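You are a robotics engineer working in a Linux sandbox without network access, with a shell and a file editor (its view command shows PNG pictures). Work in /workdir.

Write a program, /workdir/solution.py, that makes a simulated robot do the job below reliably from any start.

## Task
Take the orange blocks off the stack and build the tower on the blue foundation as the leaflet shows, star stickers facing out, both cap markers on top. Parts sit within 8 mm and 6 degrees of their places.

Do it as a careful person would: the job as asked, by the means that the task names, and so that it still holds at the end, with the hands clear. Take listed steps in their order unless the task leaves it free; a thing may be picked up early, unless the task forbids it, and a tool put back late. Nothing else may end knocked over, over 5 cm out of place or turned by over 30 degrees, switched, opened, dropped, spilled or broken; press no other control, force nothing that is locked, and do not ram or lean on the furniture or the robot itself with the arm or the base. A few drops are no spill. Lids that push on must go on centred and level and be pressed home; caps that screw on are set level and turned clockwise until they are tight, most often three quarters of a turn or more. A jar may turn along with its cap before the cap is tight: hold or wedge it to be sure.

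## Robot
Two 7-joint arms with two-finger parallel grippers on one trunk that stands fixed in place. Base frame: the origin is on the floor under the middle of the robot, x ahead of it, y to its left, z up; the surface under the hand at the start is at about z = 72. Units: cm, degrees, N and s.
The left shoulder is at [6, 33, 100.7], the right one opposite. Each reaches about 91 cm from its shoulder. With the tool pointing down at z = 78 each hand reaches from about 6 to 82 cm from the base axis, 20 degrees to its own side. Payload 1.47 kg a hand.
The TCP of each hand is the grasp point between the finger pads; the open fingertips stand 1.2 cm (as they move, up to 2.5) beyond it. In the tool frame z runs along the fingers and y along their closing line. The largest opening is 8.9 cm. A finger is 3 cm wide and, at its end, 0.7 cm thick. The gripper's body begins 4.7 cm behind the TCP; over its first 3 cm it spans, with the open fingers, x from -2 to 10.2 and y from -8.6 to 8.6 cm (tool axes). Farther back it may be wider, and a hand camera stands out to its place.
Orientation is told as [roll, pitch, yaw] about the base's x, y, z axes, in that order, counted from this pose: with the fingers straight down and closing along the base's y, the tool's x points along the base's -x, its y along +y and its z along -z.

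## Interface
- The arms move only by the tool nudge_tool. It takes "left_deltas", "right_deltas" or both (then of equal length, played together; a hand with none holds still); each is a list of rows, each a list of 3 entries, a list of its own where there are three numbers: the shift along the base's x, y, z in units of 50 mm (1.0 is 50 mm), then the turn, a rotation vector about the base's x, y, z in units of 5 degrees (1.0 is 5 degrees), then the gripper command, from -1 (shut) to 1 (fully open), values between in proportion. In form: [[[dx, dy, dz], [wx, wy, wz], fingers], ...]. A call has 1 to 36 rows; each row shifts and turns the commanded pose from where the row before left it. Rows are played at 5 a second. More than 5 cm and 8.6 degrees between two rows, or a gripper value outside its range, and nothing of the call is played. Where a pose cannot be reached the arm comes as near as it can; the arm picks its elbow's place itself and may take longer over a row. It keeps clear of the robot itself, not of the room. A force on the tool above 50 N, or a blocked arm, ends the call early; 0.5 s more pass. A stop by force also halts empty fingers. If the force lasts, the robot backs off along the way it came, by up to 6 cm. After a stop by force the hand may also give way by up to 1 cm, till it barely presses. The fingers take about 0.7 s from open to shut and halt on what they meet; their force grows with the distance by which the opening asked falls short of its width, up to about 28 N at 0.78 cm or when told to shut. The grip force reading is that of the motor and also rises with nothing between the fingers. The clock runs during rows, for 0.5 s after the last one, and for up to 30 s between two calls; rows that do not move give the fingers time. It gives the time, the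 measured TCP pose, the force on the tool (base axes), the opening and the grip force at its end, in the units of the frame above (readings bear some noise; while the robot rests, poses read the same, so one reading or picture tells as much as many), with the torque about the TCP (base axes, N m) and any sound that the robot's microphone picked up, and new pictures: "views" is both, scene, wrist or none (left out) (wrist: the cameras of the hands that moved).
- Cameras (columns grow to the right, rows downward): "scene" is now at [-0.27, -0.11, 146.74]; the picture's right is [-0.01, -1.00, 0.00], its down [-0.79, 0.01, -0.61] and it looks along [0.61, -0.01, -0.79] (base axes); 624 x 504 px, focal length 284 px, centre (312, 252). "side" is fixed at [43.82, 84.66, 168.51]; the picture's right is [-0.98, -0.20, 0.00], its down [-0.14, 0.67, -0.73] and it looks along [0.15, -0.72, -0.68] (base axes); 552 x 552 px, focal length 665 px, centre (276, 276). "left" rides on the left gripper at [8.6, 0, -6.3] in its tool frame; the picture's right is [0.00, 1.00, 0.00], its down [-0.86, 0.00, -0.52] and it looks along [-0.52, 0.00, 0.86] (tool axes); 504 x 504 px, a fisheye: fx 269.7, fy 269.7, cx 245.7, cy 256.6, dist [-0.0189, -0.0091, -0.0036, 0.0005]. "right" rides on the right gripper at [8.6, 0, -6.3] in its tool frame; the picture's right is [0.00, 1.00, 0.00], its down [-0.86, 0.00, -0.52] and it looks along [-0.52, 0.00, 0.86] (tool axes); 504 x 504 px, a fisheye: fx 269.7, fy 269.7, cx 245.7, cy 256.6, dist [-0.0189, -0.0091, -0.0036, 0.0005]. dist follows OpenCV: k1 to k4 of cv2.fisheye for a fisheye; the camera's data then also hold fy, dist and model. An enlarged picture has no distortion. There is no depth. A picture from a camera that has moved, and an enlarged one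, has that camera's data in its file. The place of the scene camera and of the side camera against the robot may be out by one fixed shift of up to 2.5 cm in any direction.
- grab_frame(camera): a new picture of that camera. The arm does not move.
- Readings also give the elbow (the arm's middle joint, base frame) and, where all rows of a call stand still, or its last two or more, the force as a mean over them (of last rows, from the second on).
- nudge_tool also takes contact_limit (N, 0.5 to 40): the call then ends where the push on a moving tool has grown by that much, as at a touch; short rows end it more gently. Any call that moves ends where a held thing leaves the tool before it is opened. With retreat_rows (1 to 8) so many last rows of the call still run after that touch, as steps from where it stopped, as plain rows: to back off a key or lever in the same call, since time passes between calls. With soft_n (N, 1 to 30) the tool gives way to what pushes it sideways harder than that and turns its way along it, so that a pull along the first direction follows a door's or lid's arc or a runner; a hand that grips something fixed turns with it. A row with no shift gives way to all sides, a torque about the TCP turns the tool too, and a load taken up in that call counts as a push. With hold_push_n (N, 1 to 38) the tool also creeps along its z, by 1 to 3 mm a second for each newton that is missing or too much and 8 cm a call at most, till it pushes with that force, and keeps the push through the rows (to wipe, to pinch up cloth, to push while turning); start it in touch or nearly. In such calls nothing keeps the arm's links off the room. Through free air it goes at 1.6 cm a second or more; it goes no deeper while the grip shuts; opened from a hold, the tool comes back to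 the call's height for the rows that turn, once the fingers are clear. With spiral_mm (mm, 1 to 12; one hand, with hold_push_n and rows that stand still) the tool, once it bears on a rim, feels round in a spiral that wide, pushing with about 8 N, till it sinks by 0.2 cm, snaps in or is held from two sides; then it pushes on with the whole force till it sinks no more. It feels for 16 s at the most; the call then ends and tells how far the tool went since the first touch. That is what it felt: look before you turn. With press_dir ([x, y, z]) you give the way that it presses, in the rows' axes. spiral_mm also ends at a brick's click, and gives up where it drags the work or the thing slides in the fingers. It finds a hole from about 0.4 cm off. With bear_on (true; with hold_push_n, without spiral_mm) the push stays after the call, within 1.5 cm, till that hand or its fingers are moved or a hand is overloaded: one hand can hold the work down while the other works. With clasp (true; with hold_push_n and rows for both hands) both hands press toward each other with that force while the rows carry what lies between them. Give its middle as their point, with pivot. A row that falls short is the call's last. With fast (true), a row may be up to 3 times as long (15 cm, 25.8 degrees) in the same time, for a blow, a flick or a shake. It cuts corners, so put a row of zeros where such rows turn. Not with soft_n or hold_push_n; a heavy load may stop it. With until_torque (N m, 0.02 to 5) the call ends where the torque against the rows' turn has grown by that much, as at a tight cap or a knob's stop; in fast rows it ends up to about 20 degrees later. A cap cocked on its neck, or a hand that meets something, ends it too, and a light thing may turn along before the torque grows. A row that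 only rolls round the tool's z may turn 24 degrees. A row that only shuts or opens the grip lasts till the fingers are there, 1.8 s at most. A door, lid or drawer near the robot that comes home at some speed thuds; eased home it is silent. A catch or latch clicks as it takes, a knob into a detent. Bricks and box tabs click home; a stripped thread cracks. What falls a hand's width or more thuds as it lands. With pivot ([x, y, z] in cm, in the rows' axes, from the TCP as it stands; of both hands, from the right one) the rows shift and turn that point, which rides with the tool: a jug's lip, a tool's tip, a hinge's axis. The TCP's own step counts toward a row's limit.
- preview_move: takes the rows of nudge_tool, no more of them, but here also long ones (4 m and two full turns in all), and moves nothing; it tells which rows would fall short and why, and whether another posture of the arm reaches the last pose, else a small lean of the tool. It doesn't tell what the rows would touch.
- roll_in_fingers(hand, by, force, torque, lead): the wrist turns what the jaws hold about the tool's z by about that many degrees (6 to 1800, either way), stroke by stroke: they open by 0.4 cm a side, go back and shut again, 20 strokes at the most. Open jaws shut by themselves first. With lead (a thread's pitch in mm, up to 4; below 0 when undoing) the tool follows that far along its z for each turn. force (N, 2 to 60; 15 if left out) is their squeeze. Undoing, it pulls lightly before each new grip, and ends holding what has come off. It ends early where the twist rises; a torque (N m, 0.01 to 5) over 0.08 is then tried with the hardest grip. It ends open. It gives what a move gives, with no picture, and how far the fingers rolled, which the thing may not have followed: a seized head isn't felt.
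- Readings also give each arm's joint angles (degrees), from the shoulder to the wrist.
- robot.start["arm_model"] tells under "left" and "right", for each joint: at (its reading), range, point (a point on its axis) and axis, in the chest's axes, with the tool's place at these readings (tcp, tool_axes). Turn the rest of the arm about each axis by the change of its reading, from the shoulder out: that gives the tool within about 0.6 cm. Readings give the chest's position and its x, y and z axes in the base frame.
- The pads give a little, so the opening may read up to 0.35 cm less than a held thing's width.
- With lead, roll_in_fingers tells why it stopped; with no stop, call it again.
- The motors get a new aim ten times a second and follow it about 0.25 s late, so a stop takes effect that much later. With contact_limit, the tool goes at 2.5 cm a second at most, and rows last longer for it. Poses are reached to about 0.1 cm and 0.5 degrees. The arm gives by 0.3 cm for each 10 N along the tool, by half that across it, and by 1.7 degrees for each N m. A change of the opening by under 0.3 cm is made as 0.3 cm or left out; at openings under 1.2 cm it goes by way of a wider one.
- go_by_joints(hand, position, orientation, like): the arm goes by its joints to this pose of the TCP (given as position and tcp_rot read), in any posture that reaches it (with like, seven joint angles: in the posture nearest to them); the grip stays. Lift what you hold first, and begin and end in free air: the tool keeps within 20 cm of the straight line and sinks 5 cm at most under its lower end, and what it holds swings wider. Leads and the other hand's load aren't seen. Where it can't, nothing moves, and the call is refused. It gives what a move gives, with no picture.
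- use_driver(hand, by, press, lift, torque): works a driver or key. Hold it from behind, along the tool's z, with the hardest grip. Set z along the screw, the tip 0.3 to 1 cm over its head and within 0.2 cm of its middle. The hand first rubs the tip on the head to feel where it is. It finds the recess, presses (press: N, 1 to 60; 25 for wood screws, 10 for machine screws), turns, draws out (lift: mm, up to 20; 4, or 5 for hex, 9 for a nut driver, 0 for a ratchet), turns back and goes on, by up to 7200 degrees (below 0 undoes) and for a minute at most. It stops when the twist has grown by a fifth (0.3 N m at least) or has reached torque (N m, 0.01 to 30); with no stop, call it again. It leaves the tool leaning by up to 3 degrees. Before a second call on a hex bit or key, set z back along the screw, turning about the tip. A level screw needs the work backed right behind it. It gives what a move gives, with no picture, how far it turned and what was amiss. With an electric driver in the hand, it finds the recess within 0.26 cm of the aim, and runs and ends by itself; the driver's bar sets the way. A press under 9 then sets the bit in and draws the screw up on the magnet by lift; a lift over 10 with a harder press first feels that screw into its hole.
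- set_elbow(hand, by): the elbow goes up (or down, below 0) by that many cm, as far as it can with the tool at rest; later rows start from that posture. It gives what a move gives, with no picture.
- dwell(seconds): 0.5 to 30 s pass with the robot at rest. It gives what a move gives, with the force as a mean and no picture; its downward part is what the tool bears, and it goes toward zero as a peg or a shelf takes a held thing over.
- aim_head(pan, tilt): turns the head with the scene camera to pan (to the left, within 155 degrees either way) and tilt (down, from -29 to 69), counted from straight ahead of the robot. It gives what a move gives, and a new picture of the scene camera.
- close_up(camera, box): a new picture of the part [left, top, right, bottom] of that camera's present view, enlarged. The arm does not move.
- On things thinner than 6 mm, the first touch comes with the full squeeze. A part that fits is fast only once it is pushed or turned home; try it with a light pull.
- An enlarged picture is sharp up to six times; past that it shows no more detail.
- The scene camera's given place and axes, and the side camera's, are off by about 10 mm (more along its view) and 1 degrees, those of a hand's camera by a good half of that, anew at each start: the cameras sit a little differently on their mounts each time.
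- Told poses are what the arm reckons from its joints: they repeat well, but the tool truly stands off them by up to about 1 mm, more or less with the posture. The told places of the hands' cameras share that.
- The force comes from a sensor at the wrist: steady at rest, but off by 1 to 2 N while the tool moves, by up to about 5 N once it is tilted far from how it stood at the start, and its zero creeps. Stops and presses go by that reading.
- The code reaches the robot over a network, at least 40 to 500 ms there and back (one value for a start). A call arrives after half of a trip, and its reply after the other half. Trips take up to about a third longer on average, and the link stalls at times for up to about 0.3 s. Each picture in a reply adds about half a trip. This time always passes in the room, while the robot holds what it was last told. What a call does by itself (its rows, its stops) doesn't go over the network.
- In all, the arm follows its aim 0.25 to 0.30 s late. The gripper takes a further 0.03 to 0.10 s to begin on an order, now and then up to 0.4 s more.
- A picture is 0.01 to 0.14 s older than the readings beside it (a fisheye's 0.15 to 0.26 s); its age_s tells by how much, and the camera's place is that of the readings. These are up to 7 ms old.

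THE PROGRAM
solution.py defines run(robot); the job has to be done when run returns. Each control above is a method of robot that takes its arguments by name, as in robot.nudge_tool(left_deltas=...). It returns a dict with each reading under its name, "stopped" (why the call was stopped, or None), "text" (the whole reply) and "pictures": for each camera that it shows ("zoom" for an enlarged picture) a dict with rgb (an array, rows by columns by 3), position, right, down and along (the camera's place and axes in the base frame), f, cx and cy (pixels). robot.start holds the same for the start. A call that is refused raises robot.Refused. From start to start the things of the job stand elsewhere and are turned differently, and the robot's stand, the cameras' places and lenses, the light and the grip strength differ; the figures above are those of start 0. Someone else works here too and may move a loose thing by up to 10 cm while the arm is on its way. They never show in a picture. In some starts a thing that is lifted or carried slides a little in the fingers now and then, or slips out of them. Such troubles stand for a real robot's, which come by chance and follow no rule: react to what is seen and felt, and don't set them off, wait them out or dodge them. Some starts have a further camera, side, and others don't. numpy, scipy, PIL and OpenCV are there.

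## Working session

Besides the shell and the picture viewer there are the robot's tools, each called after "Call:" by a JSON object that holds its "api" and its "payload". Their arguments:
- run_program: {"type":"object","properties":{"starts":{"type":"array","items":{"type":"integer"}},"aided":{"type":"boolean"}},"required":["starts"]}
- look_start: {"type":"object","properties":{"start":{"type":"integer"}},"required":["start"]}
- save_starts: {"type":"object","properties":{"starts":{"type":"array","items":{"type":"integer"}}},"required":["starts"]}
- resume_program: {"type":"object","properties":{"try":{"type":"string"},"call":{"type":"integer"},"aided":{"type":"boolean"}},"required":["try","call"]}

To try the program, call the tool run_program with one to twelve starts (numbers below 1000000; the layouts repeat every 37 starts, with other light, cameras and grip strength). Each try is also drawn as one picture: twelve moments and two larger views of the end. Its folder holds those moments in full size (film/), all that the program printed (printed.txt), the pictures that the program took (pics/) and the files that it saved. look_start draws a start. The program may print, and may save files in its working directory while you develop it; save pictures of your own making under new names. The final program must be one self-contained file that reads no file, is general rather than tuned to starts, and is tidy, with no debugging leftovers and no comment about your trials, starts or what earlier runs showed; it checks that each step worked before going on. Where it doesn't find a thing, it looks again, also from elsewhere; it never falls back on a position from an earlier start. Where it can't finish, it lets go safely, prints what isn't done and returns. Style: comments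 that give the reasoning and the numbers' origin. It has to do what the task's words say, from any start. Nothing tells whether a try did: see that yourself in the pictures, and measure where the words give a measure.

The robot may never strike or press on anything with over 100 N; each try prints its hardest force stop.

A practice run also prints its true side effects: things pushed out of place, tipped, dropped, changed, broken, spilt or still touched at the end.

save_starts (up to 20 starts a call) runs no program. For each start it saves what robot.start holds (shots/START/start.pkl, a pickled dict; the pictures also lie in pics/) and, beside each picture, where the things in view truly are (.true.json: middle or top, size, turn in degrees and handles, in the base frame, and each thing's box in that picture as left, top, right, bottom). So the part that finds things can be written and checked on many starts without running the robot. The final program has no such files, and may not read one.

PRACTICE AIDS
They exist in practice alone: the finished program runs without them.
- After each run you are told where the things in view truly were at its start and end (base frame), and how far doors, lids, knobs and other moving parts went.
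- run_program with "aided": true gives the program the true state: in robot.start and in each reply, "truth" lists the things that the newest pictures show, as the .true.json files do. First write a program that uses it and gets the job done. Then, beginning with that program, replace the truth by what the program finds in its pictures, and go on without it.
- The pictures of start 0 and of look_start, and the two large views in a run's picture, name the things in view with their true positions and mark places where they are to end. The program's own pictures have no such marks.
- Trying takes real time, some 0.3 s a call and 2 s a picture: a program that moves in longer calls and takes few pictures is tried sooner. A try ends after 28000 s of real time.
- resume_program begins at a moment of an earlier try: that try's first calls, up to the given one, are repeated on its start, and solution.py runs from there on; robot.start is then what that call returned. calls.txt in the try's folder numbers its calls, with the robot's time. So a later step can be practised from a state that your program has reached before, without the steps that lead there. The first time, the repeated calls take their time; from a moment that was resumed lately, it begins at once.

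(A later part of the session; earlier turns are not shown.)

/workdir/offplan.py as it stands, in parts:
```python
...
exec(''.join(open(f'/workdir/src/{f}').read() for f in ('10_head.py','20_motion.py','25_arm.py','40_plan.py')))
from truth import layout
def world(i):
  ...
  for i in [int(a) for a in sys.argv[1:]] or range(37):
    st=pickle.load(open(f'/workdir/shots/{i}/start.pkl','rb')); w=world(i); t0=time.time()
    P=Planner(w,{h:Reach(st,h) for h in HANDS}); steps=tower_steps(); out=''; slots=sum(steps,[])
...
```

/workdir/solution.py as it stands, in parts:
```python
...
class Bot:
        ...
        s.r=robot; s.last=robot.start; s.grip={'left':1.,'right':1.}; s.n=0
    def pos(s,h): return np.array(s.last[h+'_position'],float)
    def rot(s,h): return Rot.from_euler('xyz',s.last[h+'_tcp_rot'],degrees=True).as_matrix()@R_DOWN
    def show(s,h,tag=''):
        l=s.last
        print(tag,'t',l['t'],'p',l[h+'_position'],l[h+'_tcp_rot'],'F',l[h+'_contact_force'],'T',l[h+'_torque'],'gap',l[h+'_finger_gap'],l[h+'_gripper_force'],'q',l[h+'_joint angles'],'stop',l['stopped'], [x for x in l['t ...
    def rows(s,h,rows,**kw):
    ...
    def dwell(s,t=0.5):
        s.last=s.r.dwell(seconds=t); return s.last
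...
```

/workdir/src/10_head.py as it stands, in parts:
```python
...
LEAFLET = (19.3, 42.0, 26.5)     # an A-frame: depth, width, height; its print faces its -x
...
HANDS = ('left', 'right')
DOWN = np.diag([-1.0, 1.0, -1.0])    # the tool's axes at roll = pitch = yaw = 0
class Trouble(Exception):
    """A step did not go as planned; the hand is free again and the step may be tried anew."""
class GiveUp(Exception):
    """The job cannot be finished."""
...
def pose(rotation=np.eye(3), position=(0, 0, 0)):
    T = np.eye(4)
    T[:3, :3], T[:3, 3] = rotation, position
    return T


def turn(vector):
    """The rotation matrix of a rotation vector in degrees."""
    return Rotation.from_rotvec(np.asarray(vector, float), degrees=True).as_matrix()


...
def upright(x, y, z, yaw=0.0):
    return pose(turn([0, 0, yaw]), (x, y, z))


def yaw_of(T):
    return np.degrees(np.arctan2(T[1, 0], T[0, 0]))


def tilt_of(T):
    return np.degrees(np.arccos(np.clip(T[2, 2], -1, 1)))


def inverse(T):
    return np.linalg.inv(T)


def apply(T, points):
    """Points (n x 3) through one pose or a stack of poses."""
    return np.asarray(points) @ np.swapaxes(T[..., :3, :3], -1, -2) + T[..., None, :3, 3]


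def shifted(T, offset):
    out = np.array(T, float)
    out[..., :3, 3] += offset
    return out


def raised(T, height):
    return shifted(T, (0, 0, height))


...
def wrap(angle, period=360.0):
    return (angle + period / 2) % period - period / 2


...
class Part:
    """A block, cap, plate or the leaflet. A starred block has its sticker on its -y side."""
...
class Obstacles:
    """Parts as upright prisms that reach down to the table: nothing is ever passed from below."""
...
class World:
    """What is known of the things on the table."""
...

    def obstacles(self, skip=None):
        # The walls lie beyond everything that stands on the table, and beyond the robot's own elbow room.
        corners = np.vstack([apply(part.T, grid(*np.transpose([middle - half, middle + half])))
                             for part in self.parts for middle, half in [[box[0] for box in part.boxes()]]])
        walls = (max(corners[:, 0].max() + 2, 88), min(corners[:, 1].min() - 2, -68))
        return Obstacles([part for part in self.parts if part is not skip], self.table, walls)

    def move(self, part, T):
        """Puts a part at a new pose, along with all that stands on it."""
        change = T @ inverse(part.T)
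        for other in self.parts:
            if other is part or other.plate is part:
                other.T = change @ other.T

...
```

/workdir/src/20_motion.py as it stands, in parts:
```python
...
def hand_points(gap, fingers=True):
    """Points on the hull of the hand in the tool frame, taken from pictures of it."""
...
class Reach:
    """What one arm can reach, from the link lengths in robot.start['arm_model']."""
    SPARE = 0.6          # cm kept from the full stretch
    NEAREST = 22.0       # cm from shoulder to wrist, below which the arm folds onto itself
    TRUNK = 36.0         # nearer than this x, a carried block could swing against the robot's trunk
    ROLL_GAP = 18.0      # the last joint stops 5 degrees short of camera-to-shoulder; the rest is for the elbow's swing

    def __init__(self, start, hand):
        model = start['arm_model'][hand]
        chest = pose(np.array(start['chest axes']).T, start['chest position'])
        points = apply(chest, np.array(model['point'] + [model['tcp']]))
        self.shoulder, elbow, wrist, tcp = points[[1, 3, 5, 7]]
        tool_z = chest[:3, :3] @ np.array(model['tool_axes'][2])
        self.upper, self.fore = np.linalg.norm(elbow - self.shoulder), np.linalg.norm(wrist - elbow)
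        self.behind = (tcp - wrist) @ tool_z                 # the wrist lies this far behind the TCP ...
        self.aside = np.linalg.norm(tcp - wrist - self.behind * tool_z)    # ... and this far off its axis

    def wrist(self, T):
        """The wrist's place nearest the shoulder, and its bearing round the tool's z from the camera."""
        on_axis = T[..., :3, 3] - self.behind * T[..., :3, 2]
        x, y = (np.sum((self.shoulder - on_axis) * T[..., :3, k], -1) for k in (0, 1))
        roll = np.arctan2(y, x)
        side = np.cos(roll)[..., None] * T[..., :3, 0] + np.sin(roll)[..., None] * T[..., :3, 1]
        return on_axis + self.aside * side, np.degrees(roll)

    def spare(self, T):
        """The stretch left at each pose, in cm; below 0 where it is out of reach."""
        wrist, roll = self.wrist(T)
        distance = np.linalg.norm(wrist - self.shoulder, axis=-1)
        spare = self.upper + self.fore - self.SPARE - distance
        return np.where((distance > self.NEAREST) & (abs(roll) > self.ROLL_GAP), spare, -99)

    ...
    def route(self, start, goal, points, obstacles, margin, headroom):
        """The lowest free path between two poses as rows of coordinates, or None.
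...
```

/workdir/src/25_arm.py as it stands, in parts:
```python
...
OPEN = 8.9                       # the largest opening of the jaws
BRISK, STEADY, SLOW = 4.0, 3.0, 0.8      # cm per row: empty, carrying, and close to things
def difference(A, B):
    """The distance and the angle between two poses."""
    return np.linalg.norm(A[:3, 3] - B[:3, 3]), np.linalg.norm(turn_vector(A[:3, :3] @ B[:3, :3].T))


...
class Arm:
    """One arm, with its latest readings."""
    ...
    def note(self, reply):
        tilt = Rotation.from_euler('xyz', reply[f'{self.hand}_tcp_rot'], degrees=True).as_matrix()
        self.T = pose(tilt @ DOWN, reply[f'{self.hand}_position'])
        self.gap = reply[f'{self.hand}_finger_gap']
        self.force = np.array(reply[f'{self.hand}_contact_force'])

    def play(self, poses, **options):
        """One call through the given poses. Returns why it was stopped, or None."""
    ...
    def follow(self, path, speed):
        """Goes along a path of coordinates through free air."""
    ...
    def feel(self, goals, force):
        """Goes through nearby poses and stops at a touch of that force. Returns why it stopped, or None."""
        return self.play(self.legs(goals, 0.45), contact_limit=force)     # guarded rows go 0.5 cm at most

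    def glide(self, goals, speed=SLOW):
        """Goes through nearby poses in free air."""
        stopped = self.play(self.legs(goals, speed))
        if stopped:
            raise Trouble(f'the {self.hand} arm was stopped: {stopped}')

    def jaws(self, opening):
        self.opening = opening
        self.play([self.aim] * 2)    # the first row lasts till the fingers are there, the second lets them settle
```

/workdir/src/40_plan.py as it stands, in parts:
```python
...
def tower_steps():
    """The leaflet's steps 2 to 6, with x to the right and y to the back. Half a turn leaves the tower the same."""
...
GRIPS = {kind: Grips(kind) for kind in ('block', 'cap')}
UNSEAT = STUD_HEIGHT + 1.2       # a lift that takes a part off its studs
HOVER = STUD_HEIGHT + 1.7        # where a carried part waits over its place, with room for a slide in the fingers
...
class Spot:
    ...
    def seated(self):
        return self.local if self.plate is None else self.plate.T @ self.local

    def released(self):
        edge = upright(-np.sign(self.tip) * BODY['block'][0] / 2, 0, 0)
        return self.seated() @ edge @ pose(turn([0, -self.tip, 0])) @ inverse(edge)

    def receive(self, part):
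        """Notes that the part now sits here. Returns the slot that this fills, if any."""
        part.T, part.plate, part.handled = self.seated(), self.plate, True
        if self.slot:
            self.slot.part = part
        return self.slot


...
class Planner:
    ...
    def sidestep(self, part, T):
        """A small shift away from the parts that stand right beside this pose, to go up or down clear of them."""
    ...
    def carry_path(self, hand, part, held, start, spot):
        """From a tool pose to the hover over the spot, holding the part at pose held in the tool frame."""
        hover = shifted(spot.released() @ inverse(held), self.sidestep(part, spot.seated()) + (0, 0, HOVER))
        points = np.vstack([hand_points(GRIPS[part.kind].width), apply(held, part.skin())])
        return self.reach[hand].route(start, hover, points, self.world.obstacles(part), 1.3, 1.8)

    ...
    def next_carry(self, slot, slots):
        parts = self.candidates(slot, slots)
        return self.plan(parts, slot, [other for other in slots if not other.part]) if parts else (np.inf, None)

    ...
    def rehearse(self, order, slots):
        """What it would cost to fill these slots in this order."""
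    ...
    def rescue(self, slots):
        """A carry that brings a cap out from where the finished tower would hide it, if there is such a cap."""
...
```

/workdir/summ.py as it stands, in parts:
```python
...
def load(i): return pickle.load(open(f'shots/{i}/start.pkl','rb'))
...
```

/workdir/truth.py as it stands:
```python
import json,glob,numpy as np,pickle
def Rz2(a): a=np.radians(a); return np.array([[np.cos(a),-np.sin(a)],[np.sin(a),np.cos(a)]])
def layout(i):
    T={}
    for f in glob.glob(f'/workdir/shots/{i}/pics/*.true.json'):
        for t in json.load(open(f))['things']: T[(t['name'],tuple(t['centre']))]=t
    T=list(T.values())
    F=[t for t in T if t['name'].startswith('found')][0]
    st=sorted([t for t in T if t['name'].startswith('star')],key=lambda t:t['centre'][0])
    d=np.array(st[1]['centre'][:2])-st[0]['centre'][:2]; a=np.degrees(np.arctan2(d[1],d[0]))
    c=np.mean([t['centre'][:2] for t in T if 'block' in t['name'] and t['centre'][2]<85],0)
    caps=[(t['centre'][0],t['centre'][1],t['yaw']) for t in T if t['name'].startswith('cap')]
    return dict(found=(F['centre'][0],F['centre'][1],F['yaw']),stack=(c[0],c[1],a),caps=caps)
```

```bash
cd /workdir && cat > src/50_job.py <<'E'


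# ---------------------------------------------------------------- the job

def tool_pose(position, camera_side, lean=0.0):
    """The hand with its camera on that side (a bearing in degrees), and its fingers leaning out to that side."""
    return pose(turn([0, 0, camera_side + 180]) @ turn([0, lean, 0]) @ DOWN, position)


class Job:
    def __init__(self, robot):
        self.arms = {hand: Arm(robot, hand) for hand in HANDS}
        self.world = World()
        self.eyes = Eyes(robot, self.world)
        self.planner = Planner(self.world, {hand: arm.reach for hand, arm in self.arms.items()})
        self.steps = tower_steps()
        self.slots = [slot for step in self.steps for slot in step]

    # ---- getting about

    def travel(self, arm, goal):
        """Takes an empty hand to a pose."""
        if max(difference(arm.aim, goal)) > 1:
            path = arm.reach.route(arm.aim, goal, hand_points(arm.opening), self.world.obstacles(), 1.5, 4.0)
            if path is None:
                raise Trouble(f'the {arm.hand} hand has no free path')
            arm.follow(path, BRISK)

    def park(self, arm):
        """Draws a hand back beside its shoulder, out of the other's way, from where its camera sees the table."""
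        side = np.sign(arm.reach.shoulder[1])
        arm.opening = OPEN
        self.travel(arm, tool_pose((29, 50 * side, 122), 120 * side))

    def other(self, arm):
        return self.arms[HANDS[arm.hand == HANDS[0]]]

    def look_round(self):
        """Pictures from high above the whole table. The hands turn widely, which also shows how the cameras sit."""
        pictures = []
        for arm in self.arms.values():
            self.park(self.other(arm))
            side = np.sign(arm.reach.shoulder[1])
            self.park(arm)
            pictures.append(self.eyes.look(arm))
            for x, y, camera_side, lean in ((44, 44, 0, 45), (44, 16, -40, 40), (56, 8, -90, 0)):
                self.travel(arm, tool_pose((x, y * side, 124), camera_side * side, lean))
                pictures.append(self.eyes.look(arm))
        return pictures

    def viewpoint(self, arm, grasp):
        """Where the hand stands off a grasp to look at it: over it, and as far back along the fingers as it reaches."""
        for back in (4.5, 3.0, 1.5):
            T = shifted(raised(grasp, UNSEAT), -back * grasp[:3, 2])
            if arm.reach.spare(T) > 0:
                return T
        return raised(grasp, UNSEAT)

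    # ---- one carry

    def take(self, arm, carry):
        part, grips = carry.part, GRIPS[carry.part.kind]
        self.park(self.other(arm))
        arm.opening = grips.opening
        self.travel(arm, self.viewpoint(arm, part.T @ carry.grip))
        expected = part.T
        if not self.eyes.confirm(part, [self.eyes.look(arm)]) or difference(expected, part.T)[0] > 1.5:
            raise Trouble(f'a {part.kind} is not where it was')
        grasp = part.T @ carry.grip
        touched = arm.feel([raised(grasp, UNSEAT), grasp], 7)
        if not touched:
            arm.jaws(0)
        if touched or abs(arm.gap - grips.width) > 0.45:
            arm.jaws(grips.opening)
            arm.glide([raised(arm.aim, UNSEAT)])
            raise Trouble(f'the grip on a {part.kind} failed')
        held = inverse(arm.T) @ part.T
        self.eyes.debug('gripped', arm, part, held)
        away = self.planner.sidestep(part, part.T)
        arm.glide([raised(arm.aim, UNSEAT), shifted(arm.aim, away + (0, 0, UNSEAT))])
        self.eyes.debug('lifted', arm, part, held)
        return held

    def put(self, arm, part, held, spot):
        path = self.planner.carry_path(arm.hand, part, held, arm.aim, spot)
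        if path is None:
            raise GiveUp('no path')
        arm.follow(path, STEADY)
        for attempt in range(3):
            pictures = [self.eyes.look(arm), self.eyes.look(self.other(arm))]
            held = self.eyes.in_hand(arm, part, held, pictures)
            self.eyes.debug('hover', arm, part, held)
            if spot.plate:
                expected = spot.plate.T
                if not self.eyes.confirm(spot.plate, pictures) or difference(expected, spot.plate.T)[0] > 1.5:
                    raise GiveUp('plate moved')
            goal = spot.released() @ inverse(held)
            stopped = arm.feel([raised(goal, HOVER), raised(goal, -0.6)], 5)
            print('   seat', np.round(arm.T[:3, 3] - goal[:3, 3], 2), arm.force, (stopped or '')[:40])
            if arm.T[2, 3] - goal[2, 3] < 1.3:
                break
            arm.glide([raised(goal, HOVER)])
        else:
            raise GiveUp('not seated')
        arm.jaws(OPEN if spot.tip else GRIPS[part.kind].opening)
        view = self.viewpoint(arm, arm.aim)
        arm.glide([raised(arm.aim, UNSEAT), view], 1.2)
        spot.receive(part)
        self.eyes.confirm(part, [self.eyes.look(arm)])
        error = inverse(spot.seated()) @ part.T
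        print('   placed', np.round(error[:3, 3], 2), round(yaw_of(error), 1), self.eyes.tilt)

    def carry_out(self, carry):
        arm = self.arms[carry.hand]
        lean = np.degrees(np.arcsin(carry.grip[2, 0]))
        print(f'{self.eyes.now():.0f}s', carry.spot.slot and carry.spot.slot.name, carry.hand, f'lean {lean:.0f} tip {carry.spot.tip}', carry.part.T[:3, 3].round(1), carry.spot.seated()[:3, 3].round(1))
        try:
            self.put(arm, carry.part, self.take(arm, carry), carry.spot)
        except Trouble as trouble:
            print('   TROUBLE', trouble, arm.gap, arm.T[:3, 3])
            if arm.opening == 0:
                if arm.gap > 0.4:
                    raise GiveUp('trouble while holding')
                arm.jaws(OPEN)
                arm.glide([raised(arm.aim, 3)])
            self.eyes.search(self.look_round(), carry.part)

    def build(self):
        self.eyes.discover(self.look_round())
        for step in self.steps:
            for slot in min((step, step[::-1]), key=lambda order: self.planner.rehearse(order, self.slots)):
                for attempt in range(6):
                    carry = (slot.kind == 'block' and self.planner.rescue(self.slots)) or self.planner.next_carry(slot, self.slots)[1]
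                    if carry is None:
                        raise GiveUp('no plan')
                    self.carry_out(carry)
                    if slot.part:
                        break
        for arm in self.arms.values():
            self.park(arm)


def run(robot):
    job = Job(robot)
    try:
        job.build()
    except (GiveUp, Trouble) as why:
        print('gave up:', why)
    job.eyes.finish(job)
E
python3 - <<'E'
p='/workdir/src/10_head.py'; s=open(p).read()
s=s.replace("""    def obstacles(self, skip=None):
""","""    def obstacles(self, skip=None):
        if not self.parts:           # nothing is known yet, but nothing of the kit is higher than the leaflet
            return Obstacles([], self.table + LEAFLET[2] + 1, (88, -90))
""")
open(p,'w').write(s)
E
cat > dev/aided.py <<'E'

import pickle, time
class Eyes:
    def __init__(s,robot,world): s.robot,s.world,s.n,s.known,s.t,s.tilt=robot,world,0,[],0,0; s.t0=time.time()
    def now(s): return s.robot.dwell(seconds=0.5)['t']
    def look(s,arm):
        r=s.robot.grab_frame(camera=arm.hand); p=dict(r['pictures'][arm.hand]); s.n+=1
        import inspect; where=inspect.stack()[1].function
        p['png']=cv2.imencode('.png',p.pop('rgb'))[1]
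        rec=dict(p=p,T=arm.T,gap=arm.gap,hand=arm.hand,truth=r['truth'],where=where,parts=[(q.kind,q.T.copy(),q.starred) for q in s.world.parts],focus=getattr(s,'focus',None))
        pickle.dump(rec,open(f'look{s.n:03d}.pkl','wb')); return rec
    def things(s,pictures):
        out={}
        for p in pictures:
            for t in p['truth']: out[(t['name'],tuple(t['centre']))]=t
        return list(out.values())
    def kind(s,t): return {'practice block':'block','starred practice block':'block','cap marker':'cap','foundation plate':'foundation','stack plate':'stack','leaflet':'leaflet'}[t['name']]
    def pose_of(s,t,like=None):
        k=s.kind(t); yaw=t['yaw']+(90 if k in('block','stack','leaflet') else 0)
        if like is not None: yaw=yaw_of(like)+wrap(yaw-yaw_of(like),90 if k=='cap' else 180)
        return upright(t['centre'][0],t['centre'][1],t['centre'][2]-t['size'][2]/2,yaw)
    def discover(s,pictures):
        w=s.world; T=s.things(pictures)
        for t in T:
            k=s.kind(t); q=Part(k,s.pose_of(t,np.eye(4)),t['name'].startswith('star')); w.parts.append(q)
            if k in('foundation','stack'): setattr(w,k,q)
            if k in('foundation','stack','cap'): q.T[2,3]=72
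        low=[q for q in w.parts if q.kind=='block' and q.T[2,3]<80]
        print('found',[q.kind for q in w.parts])
        if w.stack is None:
            w.stack=Part('stack',upright(*np.mean([q.T[:2,3] for q in low],0),72,yaw_of(low[0].T))); w.parts.append(w.stack)
        for q in w.parts:
            if q.kind=='block': q.plate=w.stack
    def nearest(s,kind,T,pictures):
        c=[t for t in s.things(pictures) if s.kind(t)==kind]
        return min(c,key=lambda t:np.linalg.norm(s.pose_of(t)[:3,3]-T[:3,3])) if c else None
    def confirm(s,part,pictures):
        s.focus=s.world.parts.index(part)
        t=s.nearest(part.kind,part.T,pictures)
        if t is None: print('   not in truth',part.kind); return True
        T=s.pose_of(t,part.T); s.tilt=t['tilt']; d=difference(T,part.T)
        if d[0]>0.5 or d[1]>2: print('   MOVED',part.kind,np.round(T[:3,3]-part.T[:3,3],1),round(d[1]),t['tilt'])
        if d[0]>5: return False
        if part.kind in('foundation','stack'): T[2,3]=72
        s.world.move(part,T); return True
    def in_hand(s,arm,part,held,pictures):
        P=arm.T@held; t=s.nearest(part.kind,P,pictures); h=t['size'][2]/2
        d=np.array(t['centre'])-apply(P,[(0,0,h)])[0]; dy=wrap(yaw_of(s.pose_of(t,P))-yaw_of(P))
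        print('   in hand',np.round(P[:3,:3].T@d,2),'yaw',round(dy,1),'tilt',t['tilt'],'model tilt',round(tilt_of(P),1),'gap',arm.gap)
        if t['tilt']>tilt_of(P)+3: return held
        return inverse(arm.T)@shifted(P,d)
    def debug(s,what,arm,part,held):
        if what!='hover': print('  ',what,arm.gap,arm.force)
    def search(s,pictures,part):
        T=s.things(pictures); w=s.world
        for k in('foundation','stack'):
            q=getattr(w,k); t=s.nearest(k,q.T,pictures)
            if t:
                P=s.pose_of(t,q.T); P[2,3]=72
                if difference(P,q.T)[0]>0.5: print('   plate moved',k,P[:3,3]-q.T[:3,3],difference(P,q.T))
                w.move(q,P)
        lost=[]
        for q in w.parts:
            if q.kind in('block','cap'):
                t=s.nearest(q.kind,q.T,pictures)
                if np.linalg.norm(s.pose_of(t)[:3,3]-q.T[:3,3])<1 and t in T and t['tilt']<3: T.remove(t); q.T=s.pose_of(t,q.T)
                else: lost.append(q)
        for q in lost:
            c=[t for t in T if s.kind(t)==q.kind]; print('   lost',q.kind,q.T[:3,3],c)
            if len(c)!=1 or c[0]['tilt']>3: raise GiveUp('lost')
            q.T=s.pose_of(c[0],q.T)
            if q.T[2,3]<73: q.plate=None
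    def finish(s,job):
        print('done',s.now(),'real',round(time.time()-s.t0))
E
cat > build.sh <<'E'
#!/bin/bash
# build.sh [aided|dev]: concatenates src/*.py into solution.py
cd /workdir
case "$1" in
  aided) cat src/10_head.py src/20_motion.py src/25_arm.py dev/aided.py src/40_plan.py src/50_job.py > solution.py;;
  dev) cat src/*.py dev/hooks.py > solution.py;;
  *) cat src/*.py > solution.py;;
esac
python3 -c "import ast;ast.parse(open('solution.py').read())"
E
chmod +x build.sh; ./build.sh aided
```

```text
(no output)
```

Call:
{"api": "run_program", "payload": {"starts": [5,29], "aided": true}}

```text
start 5: the program ran to its end; ended at 24 s after 9 calls; force stops 0; side effects: none; picture: runs/010_start5/film.png
truly, at the start (base frame, cm): foundation plate middle [73.8, -11.6, 74.8], turned -170.0 degrees; practice block middle [50.1, 37.5, 91.5], turned -89.0 degrees; practice block middle [70.7, 37.7, 91.5], turned -89.0 degrees; practice block middle [50.0, 47.8, 91.5], turned -89.0 degrees; practice block middle [70.6, 48.0, 91.5], turned -89.0 degrees; practice block middle [50.1, 37.5, 81.3], turned -89.0 degrees; practice block middle [70.7, 37.7, 81.3], turned -89.0 degrees; practice block middle [50.0, 47.8, 81.3], turned -89.0 degrees; practice block middle [70.6, 48.0, 81.3], turned -89.0 degrees; starred practice block middle [50.2, 27.2, 81.3], turned -89.0 degrees; starred practice block middle [70.8, 27.4, 81.3], turned -89.0 degrees; cap marker middle [55.1, -40.2, 76.7], turned -89.0 degrees; cap marker middle [69.7, -49.1, 76.7], turned 92.0 degrees
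truly, at the end (base frame, cm): foundation plate middle [73.8, -11.6, 74.8], turned -170.0 degrees; practice block middle [50.1, 37.5, 91.5], turned -89.0 degrees; practice block middle [70.7, 37.7, 91.5], turned -89.0 degrees; practice block middle [50.0, 47.8, 91.5], turned -89.0 degrees; practice block middle [70.6, 48.0, 91.5], turned -89.0 degrees; practice block middle [50.1, 37.5, 81.3], turned -89.0 degrees; practice block middle [70.7, 37.7, 81.3], turned -89.0 degrees; practice block middle [50.0, 47.8, 81.3], turned -89.0 degrees; practice block middle [70.6, 48.0, 81.3], turned -89.0 degrees; starred practice block middle [50.2, 27.2, 81.3], turned -89.0 degrees; starred practice block middle [70.8, 27.4, 81.3], turned -89.0 degrees; cap marker middle [55.1, -40.2, 76.7], turned -89.0 degrees; cap marker middle [69.7, -49.1, 76.7], turned 92.0 degrees
gave up: the left hand has no free path
done 24.2 real 37

start 29: the program ran to its end; ended at 27 s after 9 calls; force stops 0; side effects: none; picture: runs/010_start29/film.png
truly, at the start (base frame, cm): foundation plate middle [52.5, -4.6, 74.8], turned -175.0 degrees; practice block middle [49.3, 29.7, 91.5], turned -79.0 degrees; practice block middle [69.5, 33.8, 91.5], turned -79.0 degrees; practice block middle [47.2, 39.8, 91.5], turned -79.0 degrees; practice block middle [67.5, 43.9, 91.5], turned -79.0 degrees; practice block middle [49.3, 29.7, 81.3], turned -79.0 degrees; practice block middle [69.5, 33.8, 81.3], turned -79.0 degrees; practice block middle [47.2, 39.8, 81.3], turned -79.0 degrees; practice block middle [67.5, 43.9, 81.3], turned -79.0 degrees; starred practice block middle [51.3, 19.6, 81.3], turned -79.0 degrees; starred practice block middle [71.5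, 23.6, 81.3], turned -79.0 degrees; cap marker middle [43.1, -36.7, 76.7], turned 173.0 degrees; cap marker middle [57.2, -31.5, 76.7], turned 172.0 degrees
truly, at the end (base frame, cm): foundation plate middle [52.5, -4.6, 74.8], turned -175.0 degrees; practice block middle [49.3, 29.7, 91.5], turned -79.0 degrees; practice block middle [69.5, 33.8, 91.5], turned -79.0 degrees; practice block middle [47.2, 39.8, 91.5], turned -79.0 degrees; practice block middle [67.5, 43.9, 91.5], turned -79.0 degrees; practice block middle [49.3, 29.7, 81.3], turned -79.0 degrees; practice block middle [69.5, 33.8, 81.3], turned -79.0 degrees; practice block middle [47.2, 39.8, 81.3], turned -79.0 degrees; practice block middle [67.5, 43.9, 81.3], turned -79.0 degrees; starred practice block middle [51.3, 19.6, 81.3], turned -79.0 degrees; starred practice block middle [71.5, 23.6, 81.3], turned -79.0 degrees; cap marker middle [43.1, -36.7, 76.7], turned 173.0 degrees; cap marker middle [57.2, -31.5, 76.7], turned 172.0 degrees
gave up: the left hand has no free path
done 27.1 real 41
```

```bash
cd /workdir && cat > /tmp/t.py <<'E'
import pickle
exec(open('/workdir/solution.py').read())
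st=pickle.load(open('shots/5/start.pkl','rb')); r=Reach(st,'left'); w=World()
A=tool_pose((56,8,124),-90); B=tool_pose((29,50,122),120)
for T in (A,B,tool_pose((44,44,124),0,45),tool_pose((44,16,124),-40,40)): print(r.spare(T),r.wrist(T))
E
python3 /tmp/t.py; cat runs/010_start5/calls.txt; ls runs/010_start5
```

```text
-3.7900580044071432 (array([ 49.20608526,  11.39792243, 148.68089   ]), np.float64(116.57156176931763))
13.738131565589697 (array([ 22.89298077,  45.48253716, 146.68089   ]), np.float64(-96.49094353103875))
24.51279748226979 (array([ 21.34176029,  42.13082783, 136.24580966]), np.float64(165.75522996368346))
21.412751873640964 (array([ 26.33940252,  28.41709672, 138.16927985]), np.float64(165.98240107498023))
1 5.5 s nudge_tool
2 11.1 s nudge_tool
3 14.5 s nudge_tool
4 14.6 s grab_frame
5 19.5 s nudge_tool
6 19.6 s grab_frame
7 22.9 s nudge_tool
8 23.0 s grab_frame
9 24.2 s dwell
calls.txt
film
film.png
look001.pkl
look002.pkl
look003.pkl
pics
printed.txt
solution.py
```

```bash
cd /workdir && sed -i 's/(56, 8, -90, 0)):/(46, 8, -90, 0)):/; s/(x, y \* side, 124), camera_side/(x, y * side, 122), camera_side/' src/50_job.py && ./build.sh aided && cat > mock0.py <<'E'
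import pickle,sys,io,contextlib as cl
exec(open('/workdir/solution.py').read())
src=open('/workdir/offplan.py').read(); exec(src[src.index('from truth'):src.index('def tag')])
class Robot:
    def __init__(s,i):
        s.start=pickle.load(open(f'/workdir/shots/{i}/start.pkl','rb')); s.r=dict(s.start); s.t=0; s.i=i; s.width=5.3
    def nudge_tool(s,contact_limit=None,**k):
        for key,rows in k.items():
            h=key.split('_')[0]; assert 1<=len(rows)<=36
            R=Rotation.from_euler('xyz',s.r[h+'_tcp_rot'],degrees=True).as_matrix(); p=np.array(s.r[h+'_position'])
            for d,w,g in rows:
                assert np.linalg.norm(d)<=1 and np.linalg.norm(w)*5<=8.6,(d,w)
                p=p+5*np.array(d); R=turn(5*np.array(w))@R
            s.t+=len(rows)*.2+.6
            s.r[h+'_position']=p; s.r[h+'_tcp_rot']=Rotation.from_matrix(R).as_euler('xyz',degrees=True); s.r[h+'_finger_gap']=max(4.45*(g+1),s.width)
        s.r['stopped']=None; return s.r
class Eyes:
    tilt=0
    def __init__(s,robot,w): s.robot,s.w=robot,w
    def now(s): return s.robot.t
    def look(s,arm): return None
    def discover(s,p): vars(s.w).update(vars(world(s.robot.i)))
    def confirm(s,part,p): s.robot.width=0.8 if part.kind=='cap' else 5.3; return True
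    def in_hand(s,arm,part,held,p): return held
    def debug(s,*a): pass
    def search(s,*a): pass
    def finish(s,j): print('done',s.robot.t)
for i in [int(a) for a in sys.argv[1:]] or range(37):
    o=io.StringIO()
    with cl.redirect_stdout(o): run(Robot(i))
    print(i,[l for l in o.getvalue().split('\n') if 'TROUBLE' in l or 'gave' in l or 'done' in l],flush=True)
E
python3 mock0.py
```

```text
0 ['done 421.40000000000003']
1 ['done 424.20000000000005']
2 ['done 465.40000000000015']
3 ['done 448.40000000000003']
4 ['gave up: the right hand has no free path', 'done 0']
5 ['done 415.8']
6 ['done 420.20000000000005']
7 ['gave up: the right hand has no free path', 'done 0']
8 ['gave up: the right hand has no free path', 'done 0']
9 ['gave up: the right hand has no free path', 'done 0']
10 ['gave up: the right hand has no free path', 'done 0']
11 ['done 438.0000000000002']
12 ['done 425.99999999999994']
13 ['done 470.4']
14 ['done 415.5999999999999']
15 ['done 495.8000000000002']
16 ['gave up: the right hand has no free path', 'done 0']
17 ['done 390.3999999999999']
18 ['done 415.7999999999999']
19 ['gave up: the right hand has no free path', 'done 0']
20 ['done 413.20000000000005']
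21 ['done 393.80000000000007']
22 ['done 428.80000000000007']
23 ['done 401.79999999999995']
24 ['done 440.80000000000007']
25 ['done 498.2']
26 ['gave up: the left hand has no free path', 'done 11.0']
27 ['done 395.8']
28 ['done 425.3999999999999']
29 ['done 393.59999999999997']
30 ['done 419.3999999999999']
31 ['done 435.6']
32 ['done 435.2000000000001']
33 ['done 413.1999999999999']
34 ['gave up: the right hand has no free path', 'done 0']
35 ['gave up: the left hand has no free path', 'done 11.0']
36 ['done 431.1999999999999']
```

```bash
cd /workdir && python3 - <<'E'
p='/workdir/src/25_arm.py'; s=open(p).read()
s=s.replace("""        self.force = np.array(reply[f'{self.hand}_contact_force'])
""","""        self.force = np.array(reply[f'{self.hand}_contact_force'])
        self.last_joint = reply[f'{self.hand}_joint angles'][-1]
""")
s+='''
    def unwind(self):
        """Turns the hand back from the last joint's stop, where no path could be planned."""
        if abs(self.last_joint) > 135:
            back = turn(self.aim[:3, 2] * (self.last_joint - 110 * np.sign(self.last_joint)))
            self.glide([pose(back @ self.aim[:3, :3], self.aim[:3, 3])], BRISK)
'''
open(p,'w').write(s)
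p='/workdir/src/50_job.py'; s=open(p).read()
s=s.replace("""        self.eyes.discover(self.look_round())
""","""        for arm in self.arms.values():
            arm.unwind()
        self.eyes.discover(self.look_round())
""")
open(p,'w').write(s)
E
./build.sh aided; python3 mock0.py 4 7 8 9 10 16 19 26 34 35
```

```text
4 ['done 412.99999999999994']
7 ['done 406.4']
8 ['gave up: the right hand has no free path', 'done 2.8']
9 ['done 391.5999999999999']
10 ['done 445.3999999999999']
16 ['done 422.4000000000001']
19 ['done 417.6']
26 ['gave up: the right hand has no free path', 'done 2.8']
34 ['done 422.40000000000003']
35 ['gave up: the right hand has no free path', 'done 3.4000000000000004']
```

Call:
{"api": "run_program", "payload": {"starts": [5,29,7], "aided": true}}

```text
start 5: the program ran to its end; ended at 3 s after 2 calls; force stops 0; side effects: none; picture: runs/011_start5/film.png
truly, at the start (base frame, cm): foundation plate middle [73.8, -11.6, 74.8], turned -170.0 degrees; practice block middle [50.1, 37.5, 91.5], turned -89.0 degrees; practice block middle [70.7, 37.7, 91.5], turned -89.0 degrees; practice block middle [50.0, 47.8, 91.5], turned -89.0 degrees; practice block middle [70.6, 48.0, 91.5], turned -89.0 degrees; practice block middle [50.1, 37.5, 81.3], turned -89.0 degrees; practice block middle [70.7, 37.7, 81.3], turned -89.0 degrees; practice block middle [50.0, 47.8, 81.3], turned -89.0 degrees; practice block middle [70.6, 48.0, 81.3], turned -89.0 degrees; starred practice block middle [50.2, 27.2, 81.3], turned -89.0 degrees; starred practice block middle [70.8, 27.4, 81.3], turned -89.0 degrees; cap marker middle [55.1, -40.2, 76.7], turned -89.0 degrees; cap marker middle [69.7, -49.1, 76.7], turned 92.0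 degrees
truly, at the end (base frame, cm): foundation plate middle [73.8, -11.6, 74.8], turned -170.0 degrees; practice block middle [50.1, 37.5, 91.5], turned -89.0 degrees; practice block middle [70.7, 37.7, 91.5], turned -89.0 degrees; practice block middle [50.0, 47.8, 91.5], turned -89.0 degrees; practice block middle [70.6, 48.0, 91.5], turned -89.0 degrees; practice block middle [50.1, 37.5, 81.3], turned -89.0 degrees; practice block middle [70.7, 37.7, 81.3], turned -89.0 degrees; practice block middle [50.0, 47.8, 81.3], turned -89.0 degrees; practice block middle [70.6, 48.0, 81.3], turned -89.0 degrees; starred practice block middle [50.2, 27.2, 81.3], turned -89.0 degrees; starred practice block middle [70.8, 27.4, 81.3], turned -89.0 degrees; cap marker middle [55.1, -40.2, 76.7], turned -89.0 degrees; cap marker middle [69.7, -49.1, 76.7], turned 92.0 degrees
gave up: the right hand has no free path
done 2.5 real 3

start 29: the program ran to its end; ended at 3 s after 2 calls; force stops 0; side effects: none; picture: runs/011_start29/film.png
truly, at the start (base frame, cm): foundation plate middle [52.5, -4.6, 74.8], turned -175.0 degrees; practice block middle [49.3, 29.7, 91.5], turned -79.0 degrees; practice block middle [69.5, 33.8, 91.5], turned -79.0 degrees; practice block middle [47.2, 39.8, 91.5], turned -79.0 degrees; practice block middle [67.5, 43.9, 91.5], turned -79.0 degrees; practice block middle [49.3, 29.7, 81.3], turned -79.0 degrees; practice block middle [69.5, 33.8, 81.3], turned -79.0 degrees; practice block middle [47.2, 39.8, 81.3], turned -79.0 degrees; practice block middle [67.5, 43.9, 81.3], turned -79.0 degrees; starred practice block middle [51.3, 19.6, 81.3], turned -79.0 degrees; starred practice block middle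 [71.5, 23.6, 81.3], turned -79.0 degrees; cap marker middle [43.1, -36.7, 76.7], turned 173.0 degrees; cap marker middle [57.2, -31.5, 76.7], turned 172.0 degrees
truly, at the end (base frame, cm): foundation plate middle [52.5, -4.6, 74.8], turned -175.0 degrees; practice block middle [49.3, 29.7, 91.5], turned -79.0 degrees; practice block middle [69.5, 33.8, 91.5], turned -79.0 degrees; practice block middle [47.2, 39.8, 91.5], turned -79.0 degrees; practice block middle [67.5, 43.9, 91.5], turned -79.0 degrees; practice block middle [49.3, 29.7, 81.3], turned -79.0 degrees; practice block middle [69.5, 33.8, 81.3], turned -79.0 degrees; practice block middle [47.2, 39.8, 81.3], turned -79.0 degrees; practice block middle [67.5, 43.9, 81.3], turned -79.0 degrees; starred practice block middle [51.3, 19.6, 81.3], turned -79.0 degrees; starred practice block middle [71.5, 23.6, 81.3], turned -79.0 degrees; cap marker middle [43.1, -36.7, 76.7], turned 173.0 degrees; cap marker middle [57.2, -31.5, 76.7], turned 172.0 degrees
gave up: the right hand has no free path
done 2.9 real 3

start 7: the program ran to its end; ended at 7 s after 4 calls; force stops 0; side effects: none; picture: runs/011_start7/film.png
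truly, at the start (base frame, cm): foundation plate middle [39.3, -8.5, 74.8], turned -104.0 degrees; practice block middle [41.4, 37.5, 91.5], turned -82.0 degrees; practice block middle [61.7, 40.8, 91.5], turned -83.0 degrees; practice block middle [39.6, 48.0, 91.5], turned -81.0 degrees; practice block middle [60.2, 51.0, 91.5], turned -81.0 degrees; practice block middle [41.2, 37.8, 81.3], turned -82.0 degrees; practice block middle [61.5, 40.7, 81.3], turned -82.0 degrees; practice block middle [39.5, 48.1, 81.3], turned -82.0 degrees; practice block middle [60.0, 50.9, 81.3], turned -82.0 degrees; starred practice block middle [42.5, 27.4, 81.3], turned -82.0 degrees; starred practice block middle [63.0, 30.5, 81.3], turned -82.0 degrees; cap marker middle [45.8, -45.9, 76.7], turned 44.0 degrees; cap marker middle [71.4, -8.0, 76.7], turned -64.0 degrees; stack plate middle [51.2, 39.1, 74.8], turned -82.0 degrees
truly, at the end (base frame, cm): foundation plate middle [39.3, -8.5, 74.8], turned -104.0 degrees; practice block middle [41.4, 37.5, 91.5], turned -82.0 degrees; practice block middle [61.7, 40.8, 91.5], turned -83.0 degrees; practice block middle [39.6, 48.0, 91.5], turned -81.0 degrees; practice block middle [60.2, 51.0, 91.5], turned -81.0 degrees; practice block middle [41.2, 37.8, 81.3], turned -82.0 degrees; practice block middle [61.5, 40.7, 81.3], turned -82.0 degrees; practice block middle [39.5, 48.1, 81.3], turned -82.0 degrees; practice block middle [60.0, 50.9, 81.3], turned -82.0 degrees; starred practice block middle [42.5, 27.4, 81.3], turned -82.0 degrees; starred practice block middle [63.0, 30.5, 81.3], turned -82.0 degrees; cap marker middle [45.8, -45.9, 76.7], turned 44.0 degrees; cap marker middle [71.4, -8.0, 76.7], turned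 -64.0 degrees; stack plate middle [51.2, 39.1, 74.8], turned -82.0 degrees
gave up: the right arm fell short of its goal by 6.8 cm and 3 degrees
done 7.1 real 9
```

```bash
cd /workdir && python3 - <<'E'
import pickle,numpy as np
st=pickle.load(open('shots/0/start.pkl','rb'))
for h in('left','right'):
    m=st['arm_model'][h]; print(h,m['axis'],m['tool_axes'],m['range'],m['at'])
p='/workdir/src/25_arm.py'; s=open(p).read()
s=s.replace("""            back = turn(self.aim[:3, 2] * (self.last_joint - 110 * np.sign(self.last_joint)))
""","""            model = self.robot.start['arm_model'][self.hand]
            axis = self.aim[:3, 2] * np.dot(model['axis'][-1], model['tool_axes'][2])
            back = turn(axis * (110 * np.sign(self.last_joint) - self.last_joint))
""")
open(p,'w').write(s)
E
./build.sh aided; python3 mock0.py 4 7 8 9 10 16 19 26 34 35 0 1 2
```

```text
left [[0.0, 0.0, -1.0], [-0.6426, 0.7662, 0.0], [0.169, 0.1417, -0.9754], [-0.7085, 0.7054, -0.0203], [-0.7036, -0.7083, -0.0568], [-0.7095, 0.7047, 0.0004], [0.0005, -0.0001, 1.0]] [[-1.0, 0.0016, 0.0005], [0.0016, 1.0, 0.0001], [-0.0005, 0.0001, -1.0]] [[-175.0, 175.0], [-116.0, 118.0], [-175.0, 175.0], [-3.0, 181.0], [-175.0, 175.0], [-95.0, 178.0], [-175.0, 175.0]] [-39.98, -12.74, -5.27, 99.43, -1.19, 93.27, 134.71]
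right [[0.0, 0.0, 1.0], [-0.9554, 0.2953, 0.0], [-0.1079, -0.3491, 0.9308], [-0.5393, 0.8072, 0.2402], [0.8033, 0.5787, -0.141], [-0.5844, 0.8115, 0.001], [-0.0026, -0.0006, -1.0]] [[-1.0, -0.002, 0.0026], [-0.002, 1.0, -0.0006], [-0.0026, -0.0006, -1.0]] [[-175.0, 175.0], [-116.0, 118.0], [-175.0, 175.0], [-3.0, 181.0], [-175.0, 175.0], [-95.0, 178.0], [-175.0, 175.0]] [72.82, -21.43, -41.1, 114.83, -13.99, 82.03, -144.36]
4 ['done 419.59999999999997']
7 ['done 413.20000000000005']
8 ['done 410.8000000000001']
9 ['done 398.4']
10 ['done 438.59999999999997']
16 ['done 429.2000000000001']
19 ['done 424.40000000000003']
26 ['done 408.2']
34 ['done 428.8']
35 ['done 421.8']
0 ['done 422.2']
1 ['done 424.80000000000007']
2 ['done 466.8000000000002']
```

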